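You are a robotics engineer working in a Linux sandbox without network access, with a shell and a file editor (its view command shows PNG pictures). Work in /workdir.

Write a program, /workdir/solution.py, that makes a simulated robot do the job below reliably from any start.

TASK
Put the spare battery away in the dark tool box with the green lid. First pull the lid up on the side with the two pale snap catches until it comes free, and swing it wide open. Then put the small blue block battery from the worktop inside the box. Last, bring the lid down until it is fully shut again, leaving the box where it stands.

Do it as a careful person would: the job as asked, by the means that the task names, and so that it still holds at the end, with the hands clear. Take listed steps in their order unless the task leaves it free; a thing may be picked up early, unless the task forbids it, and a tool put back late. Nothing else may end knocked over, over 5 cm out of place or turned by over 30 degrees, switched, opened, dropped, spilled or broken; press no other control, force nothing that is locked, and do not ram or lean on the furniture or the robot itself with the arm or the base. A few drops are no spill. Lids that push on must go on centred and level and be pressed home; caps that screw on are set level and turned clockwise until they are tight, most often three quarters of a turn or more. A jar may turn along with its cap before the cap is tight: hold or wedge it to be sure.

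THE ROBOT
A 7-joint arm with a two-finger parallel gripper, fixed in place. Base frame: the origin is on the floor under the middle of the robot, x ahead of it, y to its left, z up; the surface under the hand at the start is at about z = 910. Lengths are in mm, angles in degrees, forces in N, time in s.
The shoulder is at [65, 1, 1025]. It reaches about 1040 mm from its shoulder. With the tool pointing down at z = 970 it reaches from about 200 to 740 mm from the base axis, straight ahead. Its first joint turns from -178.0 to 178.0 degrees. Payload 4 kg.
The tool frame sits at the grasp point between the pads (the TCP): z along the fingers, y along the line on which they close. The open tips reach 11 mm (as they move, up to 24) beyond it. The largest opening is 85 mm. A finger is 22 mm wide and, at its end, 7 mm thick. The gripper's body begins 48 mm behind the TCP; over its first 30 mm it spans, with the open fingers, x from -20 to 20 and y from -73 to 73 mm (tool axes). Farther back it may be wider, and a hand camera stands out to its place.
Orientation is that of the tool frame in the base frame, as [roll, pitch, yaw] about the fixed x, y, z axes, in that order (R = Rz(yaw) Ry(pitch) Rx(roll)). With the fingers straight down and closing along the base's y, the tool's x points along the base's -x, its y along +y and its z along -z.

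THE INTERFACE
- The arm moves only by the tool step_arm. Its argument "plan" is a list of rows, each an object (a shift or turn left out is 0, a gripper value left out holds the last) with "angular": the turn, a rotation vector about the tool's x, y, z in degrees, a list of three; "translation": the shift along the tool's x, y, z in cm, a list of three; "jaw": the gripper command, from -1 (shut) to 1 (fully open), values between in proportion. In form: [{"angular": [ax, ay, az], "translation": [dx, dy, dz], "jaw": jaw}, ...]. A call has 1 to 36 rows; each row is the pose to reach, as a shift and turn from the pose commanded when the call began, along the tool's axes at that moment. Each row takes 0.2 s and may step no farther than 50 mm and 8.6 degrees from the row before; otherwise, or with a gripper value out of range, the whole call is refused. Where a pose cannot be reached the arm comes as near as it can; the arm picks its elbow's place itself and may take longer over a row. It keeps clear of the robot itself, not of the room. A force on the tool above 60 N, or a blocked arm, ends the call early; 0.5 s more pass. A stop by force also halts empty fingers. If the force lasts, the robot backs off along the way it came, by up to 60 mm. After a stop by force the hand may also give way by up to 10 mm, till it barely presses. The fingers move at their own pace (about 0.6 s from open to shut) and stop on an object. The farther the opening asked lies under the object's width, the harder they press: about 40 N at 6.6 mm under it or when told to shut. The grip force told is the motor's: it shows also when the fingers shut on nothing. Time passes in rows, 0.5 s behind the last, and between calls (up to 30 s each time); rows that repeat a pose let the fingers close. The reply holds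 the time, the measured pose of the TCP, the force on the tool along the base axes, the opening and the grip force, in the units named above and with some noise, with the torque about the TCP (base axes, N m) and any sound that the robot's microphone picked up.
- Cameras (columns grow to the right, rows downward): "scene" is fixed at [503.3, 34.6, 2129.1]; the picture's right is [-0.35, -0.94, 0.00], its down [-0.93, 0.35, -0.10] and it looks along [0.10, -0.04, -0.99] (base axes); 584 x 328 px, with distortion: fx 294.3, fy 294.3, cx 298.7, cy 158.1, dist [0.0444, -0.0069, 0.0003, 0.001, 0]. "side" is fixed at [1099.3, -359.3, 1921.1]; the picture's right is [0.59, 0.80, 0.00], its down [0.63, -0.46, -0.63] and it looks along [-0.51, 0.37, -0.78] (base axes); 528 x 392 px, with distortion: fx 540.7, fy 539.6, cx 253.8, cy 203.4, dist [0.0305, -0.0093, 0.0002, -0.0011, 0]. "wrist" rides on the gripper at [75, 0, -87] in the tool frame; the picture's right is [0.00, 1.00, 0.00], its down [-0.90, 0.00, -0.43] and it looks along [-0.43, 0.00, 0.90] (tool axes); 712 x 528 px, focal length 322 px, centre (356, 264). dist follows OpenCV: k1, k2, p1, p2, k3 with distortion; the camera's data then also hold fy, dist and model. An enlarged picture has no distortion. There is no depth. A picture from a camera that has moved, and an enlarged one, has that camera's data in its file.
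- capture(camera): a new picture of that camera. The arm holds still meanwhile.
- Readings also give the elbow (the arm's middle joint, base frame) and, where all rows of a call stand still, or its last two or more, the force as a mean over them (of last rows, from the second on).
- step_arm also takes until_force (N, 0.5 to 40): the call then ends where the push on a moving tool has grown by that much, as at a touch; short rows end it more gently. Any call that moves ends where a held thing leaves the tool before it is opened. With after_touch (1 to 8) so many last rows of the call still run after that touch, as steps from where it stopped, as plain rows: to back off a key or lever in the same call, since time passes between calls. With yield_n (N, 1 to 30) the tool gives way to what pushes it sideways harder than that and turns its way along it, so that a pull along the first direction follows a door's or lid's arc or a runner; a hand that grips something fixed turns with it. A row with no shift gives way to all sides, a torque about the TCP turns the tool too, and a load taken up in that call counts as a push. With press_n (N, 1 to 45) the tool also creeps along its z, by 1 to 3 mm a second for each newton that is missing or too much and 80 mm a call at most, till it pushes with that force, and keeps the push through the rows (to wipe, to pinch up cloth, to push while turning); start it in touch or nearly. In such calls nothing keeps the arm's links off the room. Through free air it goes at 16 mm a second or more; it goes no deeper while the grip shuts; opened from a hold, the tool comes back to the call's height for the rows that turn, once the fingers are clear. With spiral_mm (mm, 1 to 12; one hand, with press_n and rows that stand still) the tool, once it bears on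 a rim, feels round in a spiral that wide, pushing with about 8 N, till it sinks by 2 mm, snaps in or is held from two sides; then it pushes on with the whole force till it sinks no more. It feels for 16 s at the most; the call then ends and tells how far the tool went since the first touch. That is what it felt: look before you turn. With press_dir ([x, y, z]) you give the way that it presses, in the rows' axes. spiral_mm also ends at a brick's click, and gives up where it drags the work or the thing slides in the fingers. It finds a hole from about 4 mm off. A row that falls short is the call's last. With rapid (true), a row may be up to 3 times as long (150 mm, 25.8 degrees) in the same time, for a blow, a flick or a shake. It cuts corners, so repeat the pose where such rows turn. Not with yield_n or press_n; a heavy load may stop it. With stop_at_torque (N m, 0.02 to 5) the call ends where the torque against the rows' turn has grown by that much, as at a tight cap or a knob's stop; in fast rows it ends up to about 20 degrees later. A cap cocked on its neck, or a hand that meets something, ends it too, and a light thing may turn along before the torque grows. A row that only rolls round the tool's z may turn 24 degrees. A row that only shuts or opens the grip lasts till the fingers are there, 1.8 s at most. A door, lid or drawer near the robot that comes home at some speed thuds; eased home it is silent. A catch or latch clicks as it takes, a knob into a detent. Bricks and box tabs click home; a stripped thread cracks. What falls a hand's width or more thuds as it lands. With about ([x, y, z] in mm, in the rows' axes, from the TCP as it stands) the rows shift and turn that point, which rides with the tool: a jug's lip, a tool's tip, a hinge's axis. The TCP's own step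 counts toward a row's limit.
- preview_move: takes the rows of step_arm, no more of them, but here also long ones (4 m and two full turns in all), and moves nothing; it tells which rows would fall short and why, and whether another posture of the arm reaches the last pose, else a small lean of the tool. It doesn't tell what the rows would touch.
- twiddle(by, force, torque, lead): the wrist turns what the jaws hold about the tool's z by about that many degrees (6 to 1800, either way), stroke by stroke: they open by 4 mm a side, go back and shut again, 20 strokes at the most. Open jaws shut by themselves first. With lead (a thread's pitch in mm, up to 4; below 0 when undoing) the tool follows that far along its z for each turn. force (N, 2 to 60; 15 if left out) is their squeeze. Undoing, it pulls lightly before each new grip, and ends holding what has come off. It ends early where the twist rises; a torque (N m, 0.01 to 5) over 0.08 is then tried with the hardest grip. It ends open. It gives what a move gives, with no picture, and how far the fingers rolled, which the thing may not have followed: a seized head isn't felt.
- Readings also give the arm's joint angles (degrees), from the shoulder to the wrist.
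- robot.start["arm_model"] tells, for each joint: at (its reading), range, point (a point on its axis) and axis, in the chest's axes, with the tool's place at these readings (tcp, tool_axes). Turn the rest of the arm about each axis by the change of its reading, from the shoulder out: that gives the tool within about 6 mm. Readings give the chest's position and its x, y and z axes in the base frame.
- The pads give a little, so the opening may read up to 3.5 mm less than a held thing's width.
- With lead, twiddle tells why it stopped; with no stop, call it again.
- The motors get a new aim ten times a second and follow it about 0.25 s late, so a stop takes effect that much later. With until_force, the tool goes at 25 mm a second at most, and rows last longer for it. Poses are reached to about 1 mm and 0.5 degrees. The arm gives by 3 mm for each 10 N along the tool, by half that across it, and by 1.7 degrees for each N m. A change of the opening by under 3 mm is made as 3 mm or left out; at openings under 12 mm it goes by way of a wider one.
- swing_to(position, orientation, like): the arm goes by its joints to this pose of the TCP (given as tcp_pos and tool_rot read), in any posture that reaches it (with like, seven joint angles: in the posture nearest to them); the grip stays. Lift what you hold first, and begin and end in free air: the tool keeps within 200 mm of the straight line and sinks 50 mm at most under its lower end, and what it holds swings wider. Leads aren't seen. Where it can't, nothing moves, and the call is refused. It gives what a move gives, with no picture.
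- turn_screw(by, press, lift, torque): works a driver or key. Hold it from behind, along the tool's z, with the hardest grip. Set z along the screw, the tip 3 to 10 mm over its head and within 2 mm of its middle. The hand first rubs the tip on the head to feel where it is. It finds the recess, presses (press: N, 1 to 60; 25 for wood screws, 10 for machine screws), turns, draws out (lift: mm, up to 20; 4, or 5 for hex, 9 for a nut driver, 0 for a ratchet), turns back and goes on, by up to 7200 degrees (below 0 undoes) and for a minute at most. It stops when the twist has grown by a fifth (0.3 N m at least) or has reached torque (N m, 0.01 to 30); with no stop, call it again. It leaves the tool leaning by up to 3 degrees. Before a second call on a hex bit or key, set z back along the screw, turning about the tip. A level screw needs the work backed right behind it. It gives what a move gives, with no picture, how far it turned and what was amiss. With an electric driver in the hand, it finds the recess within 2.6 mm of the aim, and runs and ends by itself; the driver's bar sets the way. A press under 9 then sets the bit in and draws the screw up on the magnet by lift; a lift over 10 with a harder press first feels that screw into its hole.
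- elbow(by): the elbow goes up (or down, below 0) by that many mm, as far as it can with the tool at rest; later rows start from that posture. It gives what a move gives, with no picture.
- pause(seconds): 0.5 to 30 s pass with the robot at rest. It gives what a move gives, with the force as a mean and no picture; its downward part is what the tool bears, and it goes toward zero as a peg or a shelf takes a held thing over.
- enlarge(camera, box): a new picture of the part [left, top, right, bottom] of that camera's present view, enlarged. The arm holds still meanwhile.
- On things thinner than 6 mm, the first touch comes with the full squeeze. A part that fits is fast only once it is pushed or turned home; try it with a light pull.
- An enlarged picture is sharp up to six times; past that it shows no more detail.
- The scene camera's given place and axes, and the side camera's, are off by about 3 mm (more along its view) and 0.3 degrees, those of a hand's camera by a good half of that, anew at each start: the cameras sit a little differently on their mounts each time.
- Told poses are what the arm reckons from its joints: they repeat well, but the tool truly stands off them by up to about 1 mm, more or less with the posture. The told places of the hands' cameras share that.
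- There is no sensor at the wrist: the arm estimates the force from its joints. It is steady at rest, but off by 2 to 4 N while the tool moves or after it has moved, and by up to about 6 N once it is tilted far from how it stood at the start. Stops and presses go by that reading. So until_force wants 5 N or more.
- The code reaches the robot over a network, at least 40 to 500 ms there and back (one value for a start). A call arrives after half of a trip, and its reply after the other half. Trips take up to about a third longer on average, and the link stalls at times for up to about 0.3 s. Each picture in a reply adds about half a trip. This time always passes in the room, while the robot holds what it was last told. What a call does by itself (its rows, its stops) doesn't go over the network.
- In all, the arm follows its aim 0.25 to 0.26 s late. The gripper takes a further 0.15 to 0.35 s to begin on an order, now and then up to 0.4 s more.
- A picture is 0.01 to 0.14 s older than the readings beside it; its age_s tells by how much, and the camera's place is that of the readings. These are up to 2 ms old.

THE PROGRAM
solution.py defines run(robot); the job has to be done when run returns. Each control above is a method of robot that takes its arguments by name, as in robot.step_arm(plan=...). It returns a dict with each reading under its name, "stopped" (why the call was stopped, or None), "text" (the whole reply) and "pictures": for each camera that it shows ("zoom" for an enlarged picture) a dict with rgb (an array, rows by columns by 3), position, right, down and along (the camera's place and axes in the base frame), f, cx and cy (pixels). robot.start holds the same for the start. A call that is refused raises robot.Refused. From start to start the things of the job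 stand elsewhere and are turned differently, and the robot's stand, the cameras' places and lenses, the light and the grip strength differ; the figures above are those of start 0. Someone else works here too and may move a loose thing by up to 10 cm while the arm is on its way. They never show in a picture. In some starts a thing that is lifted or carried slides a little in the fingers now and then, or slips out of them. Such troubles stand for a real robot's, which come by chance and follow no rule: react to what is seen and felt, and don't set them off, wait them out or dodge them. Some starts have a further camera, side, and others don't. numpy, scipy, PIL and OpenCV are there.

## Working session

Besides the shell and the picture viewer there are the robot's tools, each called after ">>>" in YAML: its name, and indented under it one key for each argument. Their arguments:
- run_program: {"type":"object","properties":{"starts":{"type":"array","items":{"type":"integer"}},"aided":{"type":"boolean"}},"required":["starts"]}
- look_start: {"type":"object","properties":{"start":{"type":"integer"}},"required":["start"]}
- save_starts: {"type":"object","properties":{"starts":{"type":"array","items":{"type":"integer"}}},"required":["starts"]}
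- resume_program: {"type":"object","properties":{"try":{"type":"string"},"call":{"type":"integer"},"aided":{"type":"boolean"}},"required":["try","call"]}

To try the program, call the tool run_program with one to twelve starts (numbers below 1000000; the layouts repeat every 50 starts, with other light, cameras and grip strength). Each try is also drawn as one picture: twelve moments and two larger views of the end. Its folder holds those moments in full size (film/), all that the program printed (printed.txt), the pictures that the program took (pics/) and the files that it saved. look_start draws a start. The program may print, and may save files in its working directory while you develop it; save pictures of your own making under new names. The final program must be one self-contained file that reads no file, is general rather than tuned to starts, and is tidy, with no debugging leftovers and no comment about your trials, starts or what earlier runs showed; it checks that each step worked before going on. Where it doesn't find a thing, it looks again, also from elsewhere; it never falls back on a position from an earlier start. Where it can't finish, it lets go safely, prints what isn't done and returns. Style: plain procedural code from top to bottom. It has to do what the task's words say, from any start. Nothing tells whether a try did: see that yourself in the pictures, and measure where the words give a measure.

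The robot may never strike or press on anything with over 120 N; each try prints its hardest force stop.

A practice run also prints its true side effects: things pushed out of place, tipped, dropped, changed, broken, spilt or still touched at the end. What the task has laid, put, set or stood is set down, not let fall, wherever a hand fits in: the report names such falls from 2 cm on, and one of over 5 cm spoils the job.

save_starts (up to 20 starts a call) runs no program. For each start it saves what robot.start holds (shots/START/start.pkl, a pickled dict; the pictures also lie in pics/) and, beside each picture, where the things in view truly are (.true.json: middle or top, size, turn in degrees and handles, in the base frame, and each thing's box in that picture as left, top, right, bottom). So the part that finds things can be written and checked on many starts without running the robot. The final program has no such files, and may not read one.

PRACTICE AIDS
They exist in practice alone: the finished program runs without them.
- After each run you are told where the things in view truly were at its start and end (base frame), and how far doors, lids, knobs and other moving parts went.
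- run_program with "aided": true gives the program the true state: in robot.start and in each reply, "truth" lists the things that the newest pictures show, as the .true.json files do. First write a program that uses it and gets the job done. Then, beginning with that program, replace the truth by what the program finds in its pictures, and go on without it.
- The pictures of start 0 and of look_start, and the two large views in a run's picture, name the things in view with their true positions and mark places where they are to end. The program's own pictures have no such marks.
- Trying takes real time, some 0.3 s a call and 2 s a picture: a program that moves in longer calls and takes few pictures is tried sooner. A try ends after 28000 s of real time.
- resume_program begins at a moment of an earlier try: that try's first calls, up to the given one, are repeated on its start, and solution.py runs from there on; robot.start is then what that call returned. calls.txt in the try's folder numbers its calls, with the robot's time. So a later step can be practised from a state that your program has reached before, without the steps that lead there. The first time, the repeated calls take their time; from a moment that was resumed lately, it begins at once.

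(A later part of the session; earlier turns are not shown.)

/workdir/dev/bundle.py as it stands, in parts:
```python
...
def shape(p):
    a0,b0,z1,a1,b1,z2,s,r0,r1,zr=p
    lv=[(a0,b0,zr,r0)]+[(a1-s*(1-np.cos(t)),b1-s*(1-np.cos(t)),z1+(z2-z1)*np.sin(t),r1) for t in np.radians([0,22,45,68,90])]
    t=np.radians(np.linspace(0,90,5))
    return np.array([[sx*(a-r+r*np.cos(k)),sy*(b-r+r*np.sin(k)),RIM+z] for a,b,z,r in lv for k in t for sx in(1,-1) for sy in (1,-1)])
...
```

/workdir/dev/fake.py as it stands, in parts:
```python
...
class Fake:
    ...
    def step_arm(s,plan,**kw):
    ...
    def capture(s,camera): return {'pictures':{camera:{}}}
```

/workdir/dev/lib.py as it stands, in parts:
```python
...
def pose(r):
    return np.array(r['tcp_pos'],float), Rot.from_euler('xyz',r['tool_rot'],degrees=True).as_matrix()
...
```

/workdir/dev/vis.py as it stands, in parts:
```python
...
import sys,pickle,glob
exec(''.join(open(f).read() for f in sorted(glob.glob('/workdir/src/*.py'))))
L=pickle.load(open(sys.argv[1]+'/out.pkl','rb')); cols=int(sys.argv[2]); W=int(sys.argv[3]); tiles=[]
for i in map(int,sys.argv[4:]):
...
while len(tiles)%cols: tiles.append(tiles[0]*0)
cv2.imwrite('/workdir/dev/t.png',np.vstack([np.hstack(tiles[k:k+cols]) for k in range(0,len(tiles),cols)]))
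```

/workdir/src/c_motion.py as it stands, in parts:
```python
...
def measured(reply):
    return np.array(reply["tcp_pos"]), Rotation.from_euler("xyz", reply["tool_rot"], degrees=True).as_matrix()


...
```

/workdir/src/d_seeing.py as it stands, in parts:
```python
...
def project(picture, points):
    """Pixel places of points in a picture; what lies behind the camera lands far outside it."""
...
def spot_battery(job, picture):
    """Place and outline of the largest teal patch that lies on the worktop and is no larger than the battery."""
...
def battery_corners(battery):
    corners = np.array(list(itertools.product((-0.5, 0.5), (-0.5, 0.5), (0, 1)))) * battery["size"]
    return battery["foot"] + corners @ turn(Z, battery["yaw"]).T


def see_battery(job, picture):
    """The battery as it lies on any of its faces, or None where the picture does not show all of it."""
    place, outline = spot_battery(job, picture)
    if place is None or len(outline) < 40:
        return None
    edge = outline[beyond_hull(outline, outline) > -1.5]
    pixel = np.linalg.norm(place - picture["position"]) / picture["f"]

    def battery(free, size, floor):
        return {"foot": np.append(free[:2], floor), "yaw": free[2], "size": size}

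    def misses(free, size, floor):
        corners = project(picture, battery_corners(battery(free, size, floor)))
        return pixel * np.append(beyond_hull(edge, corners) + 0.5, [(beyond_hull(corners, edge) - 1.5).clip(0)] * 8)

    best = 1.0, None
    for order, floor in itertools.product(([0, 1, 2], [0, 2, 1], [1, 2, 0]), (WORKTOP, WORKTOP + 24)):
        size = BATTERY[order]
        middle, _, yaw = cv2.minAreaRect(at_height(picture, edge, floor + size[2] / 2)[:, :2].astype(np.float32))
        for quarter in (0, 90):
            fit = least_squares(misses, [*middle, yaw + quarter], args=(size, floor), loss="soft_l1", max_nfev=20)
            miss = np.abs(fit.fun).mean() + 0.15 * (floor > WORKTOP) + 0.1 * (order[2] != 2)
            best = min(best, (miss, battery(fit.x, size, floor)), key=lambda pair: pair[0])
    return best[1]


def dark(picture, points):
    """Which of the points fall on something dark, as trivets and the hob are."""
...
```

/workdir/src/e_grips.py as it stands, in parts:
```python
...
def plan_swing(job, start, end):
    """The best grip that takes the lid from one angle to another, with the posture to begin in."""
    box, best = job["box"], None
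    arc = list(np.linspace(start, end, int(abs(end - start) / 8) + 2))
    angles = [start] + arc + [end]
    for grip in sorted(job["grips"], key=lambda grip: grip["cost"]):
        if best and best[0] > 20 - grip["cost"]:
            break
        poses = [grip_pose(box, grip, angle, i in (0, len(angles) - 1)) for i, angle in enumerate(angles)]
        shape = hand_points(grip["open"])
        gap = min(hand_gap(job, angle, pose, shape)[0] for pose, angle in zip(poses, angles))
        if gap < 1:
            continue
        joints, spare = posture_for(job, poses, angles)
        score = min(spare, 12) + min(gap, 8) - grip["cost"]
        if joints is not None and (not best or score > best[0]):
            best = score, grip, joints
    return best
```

View /workdir/runs/021_start1/film.png

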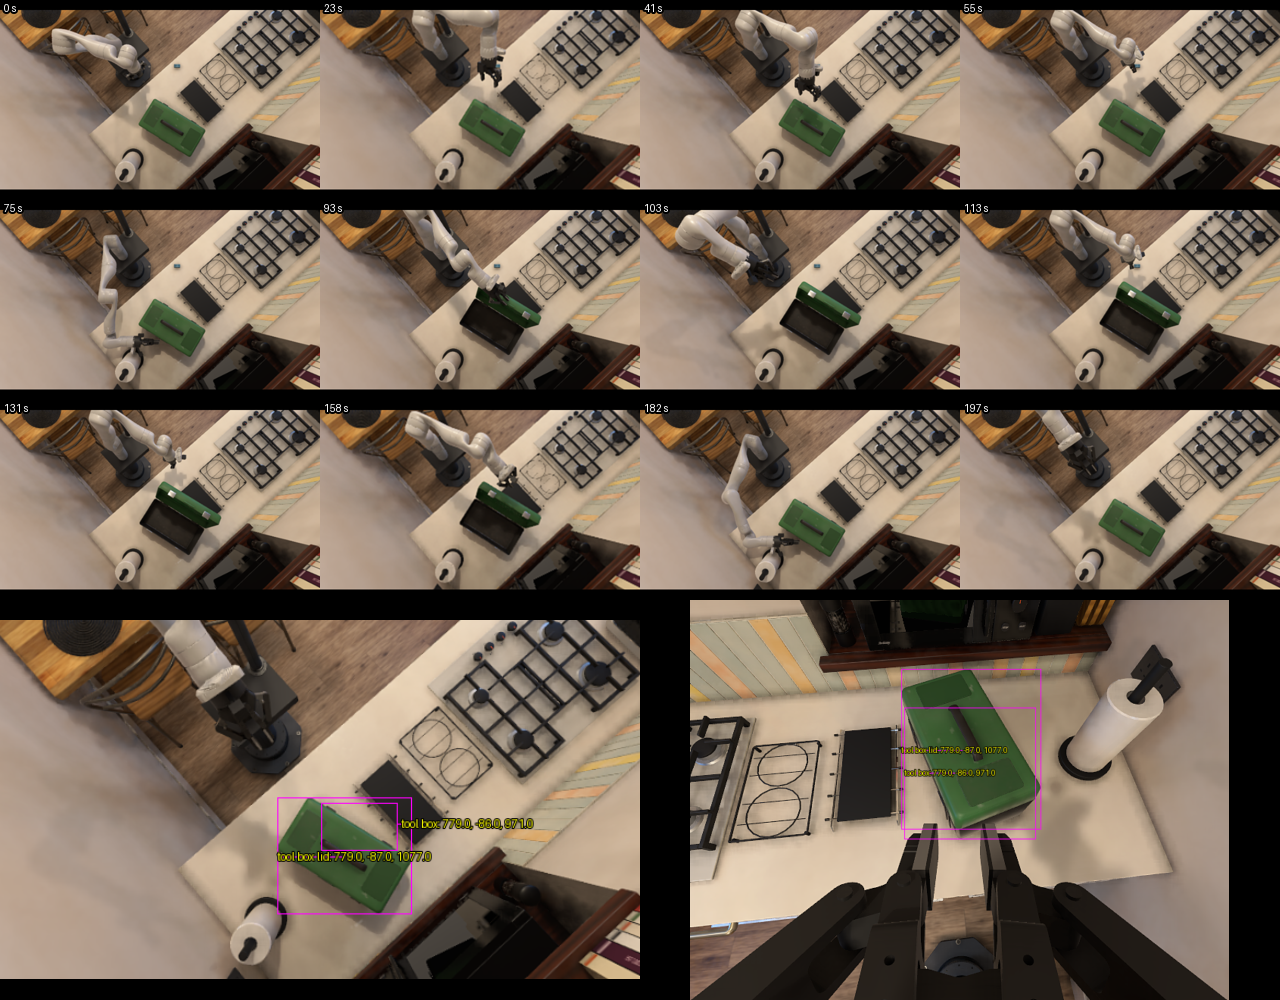

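```bash
cd /workdir; cat > dev/vb.py <<'EOF'
import sys,pickle,glob
exec(''.join(open(f).read() for f in sorted(glob.glob('/workdir/src/*.py'))))
L=pickle.load(open(sys.argv[1]+'/out.pkl','rb')); cols=int(sys.argv[2]); W=int(sys.argv[3]); tiles=[]
for i in map(int,sys.argv[4:]):
    e=L[i]; pic=e['pic']; im=np.array(pic['rgb'])[...,::-1].copy(); s=W/im.shape[1]
    im=cv2.resize(im,None,fx=s,fy=s,interpolation=cv2.INTER_CUBIC)
    pl,o=spot_battery(e,pic); print(i,pl,see_battery(e,pic))
    if o is not None: cv2.circle(im,tuple((o.mean(0)*s).astype(int)),30,(0,0,255),1)
    cv2.putText(im,str(i),(5,20),0,0.7,(0,255,255),2)
    t=np.zeros((int(W*.75),W,3),np.uint8); t[:im.shape[0]]=im[:t.shape[0]]; tiles.append(t)
while len(tiles)%cols: tiles.append(tiles[0]*0)
cv2.imwrite('/workdir/dev/t.png',np.vstack([np.hstack(tiles[k:k+cols]) for k in range(0,len(tiles),cols)]))
EOF
python3 dev/vb.py runs/021_start1 2 712 13 18
cat > dev/tr.sh <<'EOF'
#!/bin/bash
# brief view of traces
for d in "$@"; do echo "== $d"; grep -E 'swing_lid|plan_lid|pick_up|lower_and|stopped|reach|heard|-> None|travel False|free_spots|catch_votes|check_box' $d/trace.txt | grep -v moved_box | sed -E 's/; the commanded pose.*//; s/ \[[0-9.]+s\]//; s/, 971.0//; s/\.0\b//g; s/ +/ /g; s/\(<pic> [^)]*\)//' | cut -c1-${W:-150}; done
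EOF
chmod +x dev/tr.sh; dev/tr.sh runs/021_start{2,4}
```

```text
13 [477.59275705 250.41053608 920.        ] {'foot': array([477.81972735, 250.5893228 , 910.        ]), 'yaw': np.float64(46.899641973585695), 'size': array([45.5, 26. , 17. ])}
18 [ 638.18710832 -163.04175243  920.        ] None
== runs/021_start2
 catch_votes  -> -1 
 catch_votes  -> 0 
 catch_votes  -> -1 
 plan_lid ( 103) -> ((-72, 35, 1, -35) [-16.8 41.5 50.5 85.9 90.6 -85.5 10.6] 103) 
 swing_lid -> True box [ 682.6 -104.7 184.8 103. ] TRUE lid 105 box [681, -105] 5 bat [[571, 108, 918], 63, 0]
 check_box -> True box [ 682.8 -104.7 184.5 104.6] TRUE lid 105 box [681, -105] 5 bat [[571, 108, 918], 63, 0]
 see_battery ( <pic>) -> None 
 see_battery ( <pic>) -> None 
pick_up -> True box [ 682.8 -104.7 184.5 104.6] TRUE lid 105 box [681, -105] 5 bat [[580, 127, 996], 62, 0]
lower_and_release -> None box [ 682.8 -104.7 184.5 104.6] TRUE lid 105 box [681, -105] 5 bat [[685, -105, 922], -176, 0]
 plan_lid ( -0.7) -> ((-72, 35, 1, -35) [ 3.2 19.9 -46.6 96.4 97.6 83.7 83. ] -0.7) 
 . t 313.4 [649.1, -231.7, 1049.9] w 13.7 F [-5.2, -2.1, 4.7] heard: click
 swing_lid -> True box [ 682.9 -105.5 184.5 0. ] TRUE lid -0 box [681, -105] 5 bat [[685, -105, 922], -176, 0]
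 check_box -> True box [ 683.5 -106.4 184.5 0. ] TRUE lid -0 box [681, -105] 5 bat [[685, -105, 922], -176, 0]
== runs/021_start4
 catch_votes  -> 2 
 plan_swing ( 0 103) -> None 
 plan_lid ( 103) -> ((25, 0, 1, 14) [-101.5 39.7 -14. 138.7 106.2 -82.1 85.2] 71) 
 swing_lid -> True box [ 499.3 -240.4 80. 71. ] TRUE lid 105 box [500, -240] -100 bat [[431, 21, 918], 143, 0]
 check_box -> True box [ 500.2 -238.6 80. 105. ] TRUE lid 105 box [500, -240] -100 bat [[431, 21, 918], 143, 0]
 . t 183.4 [418.5, 28, 972.5] w 0 F [0.2, -1.4, -0.5] stopped in row 6: the held thing left the tool
pick_up -> False box [ 500.2 -238.6 80. 105. ] TRUE lid 105 box [500, -240] -100 bat [[424, 28, 918], 167, 0]
pick_up -> True box [ 500.2 -238.6 80. 105. ] TRUE lid 105 box [500, -240] -100 bat [[404, 33, 996], 167, 0]
 . t 244.5 [500.8, -232, 946] w 26 F [0.1, -0.2, 0.8] stopped in row 14: the force on the tool changed by as much as was asked
lower_and_release -> None box [ 500.2 -238.6 80. 105. ] TRUE lid 105 box [500, -240] -100 bat [[501, -236, 922], 80, 0]
 plan_swing ( 105 -0.7) -> None 
 plan_lid ( -0.7) -> ((-72, -15, -1, -35) [ 7.3 49. 6. 25.8 65.9 99.9 -61.8] 71) 
 swing_lid -> True box [ 499.4 -238.4 80. 71. ] TRUE lid 105 box [500, -240] -100 bat [[500, -236, 922], 80, 0]
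 check_box -> True box [ 501.1 -239.3 80. 105. ] TRUE lid 105 box [500, -240] -100 bat [[500, -236, 922], 80, 0]
 plan_swing ( 105 -0.7) -> None 
 plan_lid ( -0.7) -> ((-72, -15, -1, -35) [ 11.7 49.7 26.8 25.7 48.6 96.2 -58.9] 71) 
 swing_lid -> True box [ 500.4 -239.2 80. 71. ] TRUE lid 69.4 box [500, -240] -100 bat [[501, -236, 922], 80, 0]
 check_box -> True box [ 497.4 -239.7 79.9 70.5] TRUE lid 69.4 box [500, -240] -100 bat [[501, -236, 922], 80, 0]
 plan_lid ( -0.7) -> ((25, 0, -1, 14) [-52.1 32. -26.6 30.3 -17.5 110.6 -73.2] -0.7) 
 . t 402.8 [374.2, -197.6, 1040] w 8 F [3.6, -3.8, 9.1] heard: click
 swing_lid -> True box [ 498.3 -239.9 79.9 0. ] TRUE lid -0 box [500, -240] -100 bat [[500, -236, 922], 80, 0]
 check_box -> True box [ 502.1 -238.4 79.8 0. ] TRUE lid -0 box [500, -240] -100 bat [[500, -236, 922], 80, 0]
```

View /workdir/dev/t.png

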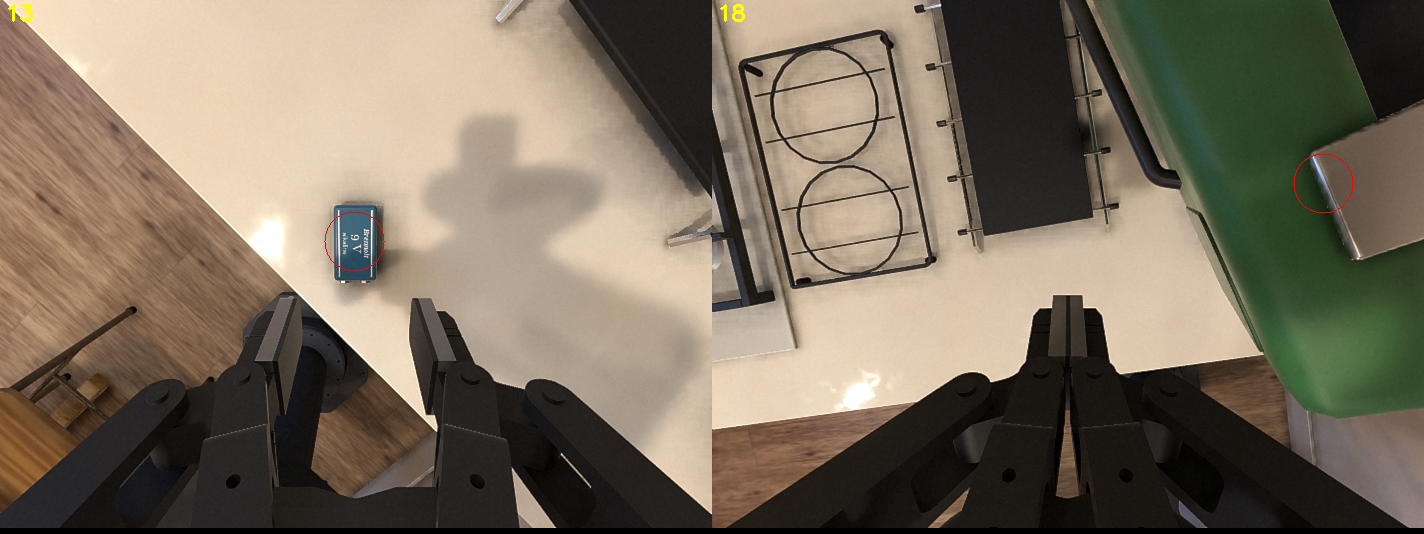

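```bash
cd /workdir; dev/tr.sh runs/021_start{7,12,18}; grep -c . runs/021_start*/calls.txt; grep -n "see_battery.*None" -B2 runs/021_start2/trace.txt | cut -c1-120
```

```text
== runs/021_start7
 catch_votes  -> 2 
 plan_swing ( 0 103) -> None 
 plan_lid ( 103) -> ((50, 0, 1, -6) [ -7.5 55.2 -39.5 101.6 143. 87.6 -47.4] 71) 
 swing_lid -> True box [ 825.7 -146.9 12.8 71. ] TRUE lid 105 box [824, -146] -167 bat [[450, -15, 918], -69, 0]
 check_box -> True box [ 823.1 -148.7 13.3 104.9] TRUE lid 105 box [824, -146] -167 bat [[450, -15, 918], -69, 0]
 . t 136.4 [457.4, -37.7, 963.1] w 0 F [-1.1, -0.9, -0.7] stopped in row 5: the held thing left the tool
pick_up -> False box [ 823.1 -148.7 13.3 104.9] TRUE lid 105 box [824, -146] -167 bat [[451, -22, 918], -66, 0]
pick_up -> True box [ 823.1 -148.7 13.3 104.9] TRUE lid 105 box [824, -146] -167 bat [[466, -59, 988], -66, 0]
 . t 172 [560, -244, 1057.9] w 0 F [-0.5, 0.6, -0.2] the held thing left the tool
travel False 5 calls [ 560. -244. 1057.9] [-23. 35. -1. 56. -18. 65. 39.]
pick_up -> True box [ 823.1 -148.7 13.3 104.9] TRUE lid 105 box [824, -146] -167 bat [[526, -320, 987], 18, 0]
lower_and_release -> None box [ 823.1 -148.7 13.3 104.9] TRUE lid 105 box [824, -146] -167 bat [[788, -157, 922], 13, 0]
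 plan_swing ( 104.9 -0.7) -> None 
 plan_lid ( -0.7) -> ((72, -15, 1, -35) [-42.1 40.6 -15.7 43.9 -39.8 43.9 39.2] 71) 
 swing_lid -> True box [ 822.9 -148. 13.3 71. ] TRUE lid 70 box [824, -146] -167 bat [[788, -158, 922], 13, 0]
 check_box -> True box [ 823.3 -147. 12.9 70.6] TRUE lid 70 box [824, -146] -167 bat [[788, -158, 922], 13, 0]
 plan_lid ( -0.7) -> ((45, 0, 1, -6) [-10.4 39.4 22.9 27. -28.7 68.5 42.2] -0.7) 
 . t 304.8 [784.8, -23.2, 1039.8] w 7.9 F [-2.8, 5.1, 0.7] heard: click
 swing_lid -> True box [ 823.6 -148. 12.9 0. ] TRUE lid -0 box [824, -146] -167 bat [[788, -158, 922], 13, 0]
 check_box -> True box [ 823.9 -149.5 12.7 0. ] TRUE lid -0 box [824, -146] -167 bat [[788, -158, 922], 13, 0]
== runs/021_start12
 catch_votes  -> -1 
 catch_votes  -> 0 
 catch_votes  -> -1 
plan_picking ( {foot=[536.2 125.3 910. ] yaw=27.4 size=[45.5 26. 17. ]} <pic> <14>) -> None 
plan_picking ( {foot=[536.2 125.3 910. ] yaw=27.4 size=[45.5 26. 17. ]} <pic> <14>) -> None 
free_spots ( {foot=[536.2 125.3 910. ] yaw=27.4 size=[45.5 26. 17. ]}) -> <10> 
 see_battery ( <pic>) -> None 
pick_up -> True box [528.1 -39.3 184.6 0. ] TRUE lid -0 box [529, -40] 5 bat [[527, 143, 996], -152, 0]
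 . t 117.4 [473, 308.1, 936.7] w 49.3 F [1, -1.9, -0.5] stopped in row 15: the force on the tool changed by as much as was asked
lower_and_release -> None box [528.1 -39.3 184.6 0. ] TRUE lid -0 box [529, -40] 5 bat [[477, 305, 918], -130, 0]
 plan_lid ( 103) -> ((-40, 0, -1, -6) [-88.5 73.4 -66.6 88. -29.8 64.3 24.3] 103) 
 swing_lid -> True box [527.8 -36.3 184.6 103. ] TRUE lid 105 box [529, -39] 5 bat [[477, 305, 918], -130, 0]
 check_box -> True box [532.6 -40.1 184.8 104.1] TRUE lid 105 box [529, -39] 5 bat [[477, 305, 918], -130, 0]
pick_up -> False box [532.6 -40.1 184.8 104.1] TRUE lid 105 box [529, -39] 5 bat [[532, 342, 918], -130, 0]
pick_up -> True box [532.6 -40.1 184.8 104.1] TRUE lid 105 box [529, -39] 5 bat [[522, 325, 996], -129, 0]
 . t 259 [526.9, -40.6, 948.1] w 26 F [-0.5, -1.3, -1.1] stopped in row 14: the force on the tool changed by as much as was asked
lower_and_release -> None box [532.6 -40.1 184.8 104.1] TRUE lid 105 box [529, -39] 5 bat [[533, -40, 922], -175, 0]
 plan_lid ( -0.7) -> ((-40, 0, -1, -6) [-14.2 0.6 -48.8 78.2 30.8 71.9 -26.4] -0.7) 
 . t 291.2 [536.2, -170.2, 1040.2] w 7.9 F [1.3, 0.4, -1] heard: click
 swing_lid -> True box [532.6 -40.9 184.8 0. ] TRUE lid -0 box [529, -40] 5 bat [[532, -42, 922], -175, 0]
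 check_box -> True box [527. -39.8 185. 0. ] TRUE lid -0 box [529, -40] 5 bat [[532, -42, 922], -175, 0]
== runs/021_start18
 catch_votes  -> -1 
 catch_votes  -> 0 
 catch_votes  -> -1 
 plan_lid ( 103) -> (('handle', -40, 1) [-21.7 43. -1. 36.6 -21.9 67. 35.9] 103) 
 swing_lid -> True box [ 824.3 -171.2 192.2 103. ] TRUE lid 105 box [824, -171] 12 bat [[605, 12, 918], -95, 0]
 check_box -> True box [ 821.8 -172.7 192.4 105. ] TRUE lid 105 box [824, -171] 12 bat [[605, 12, 918], -95, 0]
 . t 120.7 [605.8, 41.3, 968.7] w 0 F [-1, -0.6, -0.8] stopped in row 6: the held thing left the tool
pick_up -> False box [ 821.8 -172.7 192.4 105. ] TRUE lid 105 box [824, -171] 12 bat [[603, 21, 918], -93, 0]
 see_battery ( <pic>) -> None 
 . t 147.8 [602, 51, 968.5] w 0 F [-0.8, -0.4, 0.8] stopped in row 6: the held thing left the tool
pick_up -> False box [ 821.8 -172.7 192.4 105. ] TRUE lid 105 box [824, -171] 12 bat [[603, 35, 918], -104, 0]
pick_up -> True box [ 821.8 -172.7 192.4 105. ] TRUE lid 105 box [824, -171] 12 bat [[609, 74, 988], -103, 0]
lower_and_release -> None box [ 821.8 -172.7 192.4 105. ] TRUE lid 105 box [824, -171] 12 bat [[825, -171, 922], 12, 0]
 plan_lid ( -0.7) -> (('handle', -40, 1) [ 30.2 50.1 2.6 92.6 115.6 83.3 -47.3] -0.7) 
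 . t 283.6 [807.4, -178.7, 1115.6] w 22.1 F [-1.8, 4.6, -5.9] heard: click
 swing_lid -> True box [ 822.4 -175.5 192.4 0. ] TRUE lid -0 box [825, -174] 13 bat [[826, -174, 922], 13, 0]
 check_box -> True box [ 821.9 -176.4 192.7 0. ] TRUE lid -0 box [825, -174] 13 bat [[826, -174, 922], 13, 0]
runs/021_start1/calls.txt:132
runs/021_start12/calls.txt:207
runs/021_start18/calls.txt:184
runs/021_start2/calls.txt:170
runs/021_start4/calls.txt:203
runs/021_start7/calls.txt:187
44- travel True 4 calls [ 488.7  166.3 1074.2] [  69.   46.  101.   82.  132. -100. -120.]
45- picture 11 wrist
46: see_battery ( <pic>) -> None [0.1s] 
--
52- travel True 4 calls [ 581.8  131.8 1015.9] [20. 42.  1. 52. 10. 97. 43.]
53- picture 13 wrist
54: see_battery ( <pic>) -> None [0.1s] 
```

```bash
cd /workdir; grep -n -E '^ *(6[0-9]|7[0-9]|8[0-2])\b' runs/021_start18/calls.txt | cut -c1-130; cat dev/mk.sh
cat > dev/s1.py <<'EOF'
def run(robot):
    def rel(r,tag):
        T={t['name']:t for t in robot.capture(camera='wrist')['truth']}; b=T.get('new battery')
        p,R=measured(r)
        print(tag,r['time_s'],'z',p[2],'w',r['width'],'g',r['gripper_force'],None if b is None else ((np.array(b['centre'])-p)@R,b.get('tilt')),r.get('stopped'))
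    rel(robot.start,'start')
    for k in range(16):
        r=robot.step_arm(plan=[{'translation':[0,0,-0.4]}]); rel(r,k)
        if r['width']<5: break
EOF
dev/mk.sh s1
```

```text
60:60 97.1 s pause
61:61 97.1 s capture
62:62 99.2 s swing_to
63:63 101.0 s swing_to
64:64 102.8 s swing_to
65:65 103.9 s pause
66:66 103.9 s capture
67:67 104.1 s capture
68:68 106.7 s step_arm
69:69 109.3 s swing_to
70:70 111.8 s swing_to
71:71 112.8 s pause
72:72 112.9 s capture
73:73 114.6 s step_arm
74:74 117.6 s step_arm
75:75 119.2 s step_arm
76:76 120.7 s step_arm
77:77 122.1 s step_arm
78:78 122.1 s capture
79:79 123.2 s pause
80:80 123.2 s capture
81:81 125.7 s swing_to
82:82 128.1 s swing_to
#!/bin/bash
cd /workdir
cat src/*.py dev/aid.py dev/$1.py > solution.py
```

>>> resume_program:
  try: "021_start18"
  call: 75
  aided: true

```text
start 18: the program ran to its end; ended at 123 s after 11 calls; force stops 0; side effects: none; picture: runs/022_start18/film.png
truly, at the start (base frame, mm): tool box lid middle [824.0, -172.0, 1077.0], turned to -0.0 degrees (shut 0.0, open 105.0); new battery middle [605.0, 12.0, 918.0], turned -95.0 degrees; tool box middle [824.0, -171.0, 971.0], turned 12.0 degrees; roasting trivet middle [745.0, 200.0, 922.0], turned -90.0 degrees
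truly, at the end (base frame, mm): tool box lid middle [787.0, 0.0, 1127.0], turned to 105.0 degrees (shut 0.0, open 105.0); new battery middle [601.0, 21.0, 918.0], turned -95.0 degrees; tool box middle [824.0, -171.0, 971.0], turned 12.0 degrees; roasting trivet middle [745.0, 200.0, 922.0], turned -90.0 degrees; wire trivet middle [720.0, 450.0, 921.0], turned -90.0 degrees
truly, parts that move: tool box lid turns from 0 (shut) to 105 (open) degrees: -0 at the start, -0 to 105 on the way, 105 at the end; microwave door turns from 0 (shut) to 95 (open) degrees: 0 at the start, 0 to 0 on the way, 0 at the end; microwave time dial turns from 0 (shut) to 300 (open) degrees: 0 at the start, 0 to 0 on the way, 0 at the end; microwave stop button slides from 0 (shut) to 2 (open) mm: -0 at the start, -0 to -0 on the way, -0 at the end; microwave start button slides from 0 (shut) to 2 (open) mm: -0 at the start, -0 to -0 on the way, -0 at the end; front side wall socket switch turns from 0 (shut) to 16 (open) degrees: 16 at the start, 16 to 16 on the way, 16 at the end; back side wall socket switch turns from 0 (shut) to 16 (open) degrees: 16 at the start, 16 to 16 on the way, 16 at the end
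start 119.2 z 939.5 w 25.8 g 24.7 (array([-0.5, -0.3, 24.5]), 0) None
0 120.0 z 942.3 w 25.8 g 24.8 (array([ 0.9, -0.2, 23.9]), 0) None
1 120.9 z 945.5 w 25.8 g 25.6 (array([ 0.3,  0. , 23.8]), 0) None
2 121.7 z 949.0 w 25.8 g 24.8 (array([ 0.3,  0.7, 24.3]), 0) None
3 122.6 z 953.2 w 26.5 g 0.1 (array([-7.7,  1.9, 36.1]), 0) None
4 123.1 z 953.0 w 0.0 g 19.5 (array([-7.1,  2.4, 36.3]), 0) stopped in row 1: the held thing left the tool; the commanded pose is now the measured one
```

```bash
cd /workdir; for s in 12 18; do grep -B1 "see_battery.*None" runs/021_start$s/trace.txt | grep picture; done; python3 dev/vb.py runs/021_start2 2 712 11 13; cp dev/t.png dev/a.png;  python3 dev/vb.py runs/021_start12 2 712 $(grep -B1 "see_battery.*None" runs/021_start12/trace.txt | grep picture | awk '{print $2}'); cp dev/t.png dev/b.png; python3 dev/vb.py runs/021_start18 1 712 $(grep -B1 "see_battery.*None" runs/021_start18/trace.txt | grep picture | awk '{print $2}'); python3 -c "
import cv2,numpy as np
a,b,c=[cv2.imread('dev/%s.png'%n) for n in 'abt']
cv2.imwrite('dev/t.png',np.vstack([a[:400],np.hstack([b[:400,:712],c[:400]])]))"
```

```text
 picture 8 wrist
 picture 14 wrist
11 [570.41821072 106.27076255 920.        ] None
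13 [571.19547508 106.63547315 920.        ] None
8 [539.46605732 125.2222281  920.        ] None
14 [601.3547068   19.44519738 920.        ] None
```

View /workdir/dev/t.png

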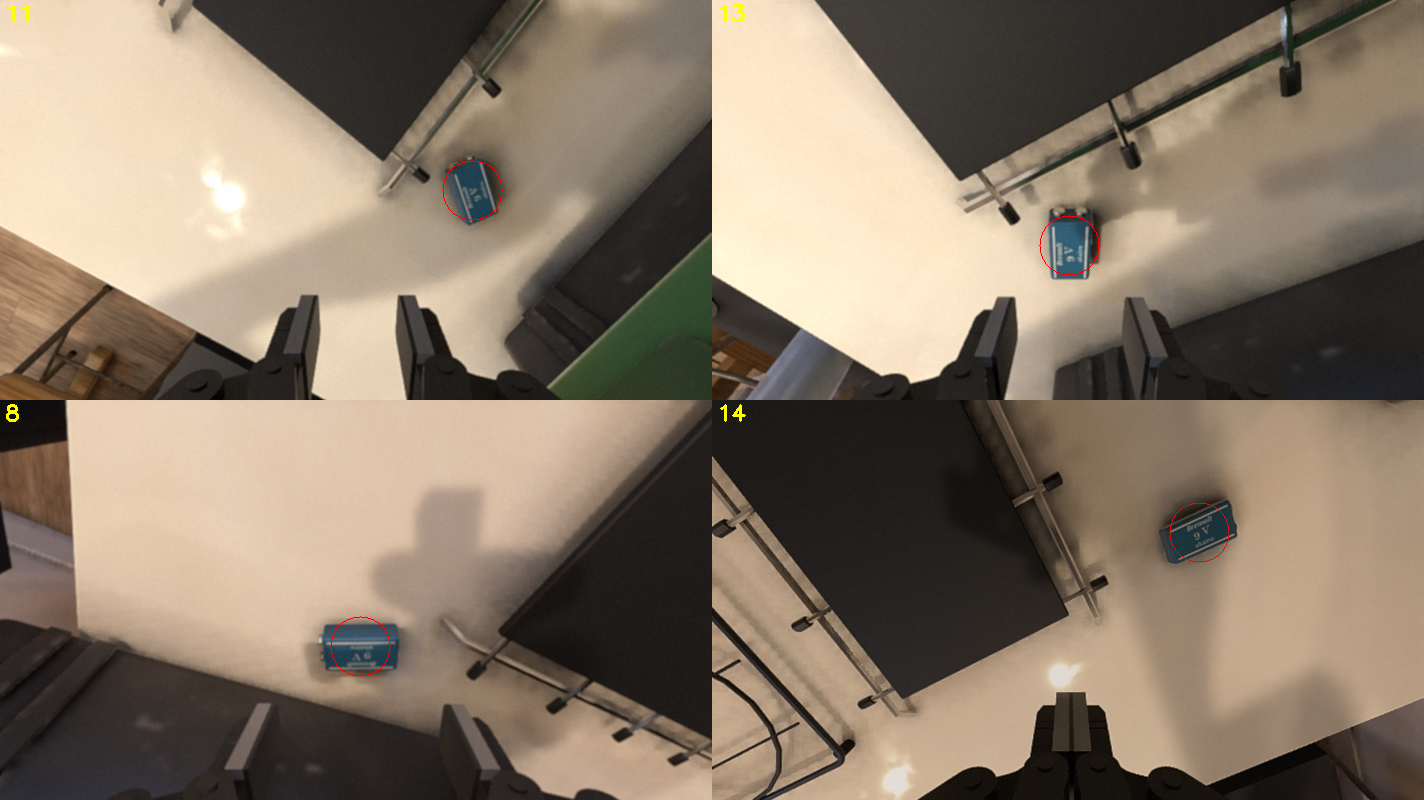

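```bash
cd /workdir; cat > dev/bt.py <<'EOF'
import sys,pickle,glob,re
src=''.join(open(f).read() for f in sorted(glob.glob('/workdir/src/*.py')))
src=src.replace('best = 1.0, None','best = 9.0, None').replace('    return best[1]\n\n\ndef dark','    return best\n\n\ndef dark')
exec(src); np.set_printoptions(precision=1,suppress=True)
tiles=[]
for d in sorted(glob.glob('runs/02[01]_start*')):
    L=pickle.load(open(d+'/out.pkl','rb')); T=open(d+'/trace.txt').read().split('\n')
    for k,l in enumerate(T):
        if 'see_battery' in l:
            i=int(T[k-1].split()[1]); e=L[i]; pic=e['pic']; r=see_battery(e,pic); pl,o=spot_battery(e,pic)
            if not r: continue
            c=o.mean(0).astype(int); im=cv2.getRectSubPix(np.array(pic['rgb'])[...,::-1].copy(),(100,100),tuple(map(float,c))); im=cv2.resize(im,None,fx=2,fy=2)
            for p in o: im[tuple(((p-c+50)*2)[::-1].clip(0,199))]=(0,0,255)
            cv2.polylines(im,[cv2.convexHull(((project(pic,battery_corners(r[1]))-c+50)*2).astype(np.int32))],True,(0,255,255),1)
            cv2.putText(im,f"{d[-2:]} {i} {r[0]:.2f} {r[1]['size'][2]:.0f} {r[1]['foot'][2]:.0f}",(2,14),0,0.5,(0,255,0),1); tiles.append(im)
while len(tiles)%9: tiles.append(tiles[0]*0)
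cv2.imwrite('dev/t.png',np.vstack([np.hstack(tiles[k:k+9]) for k in range(0,len(tiles),9)]))
EOF
python3 dev/bt.py
```

```text
(no output)
```

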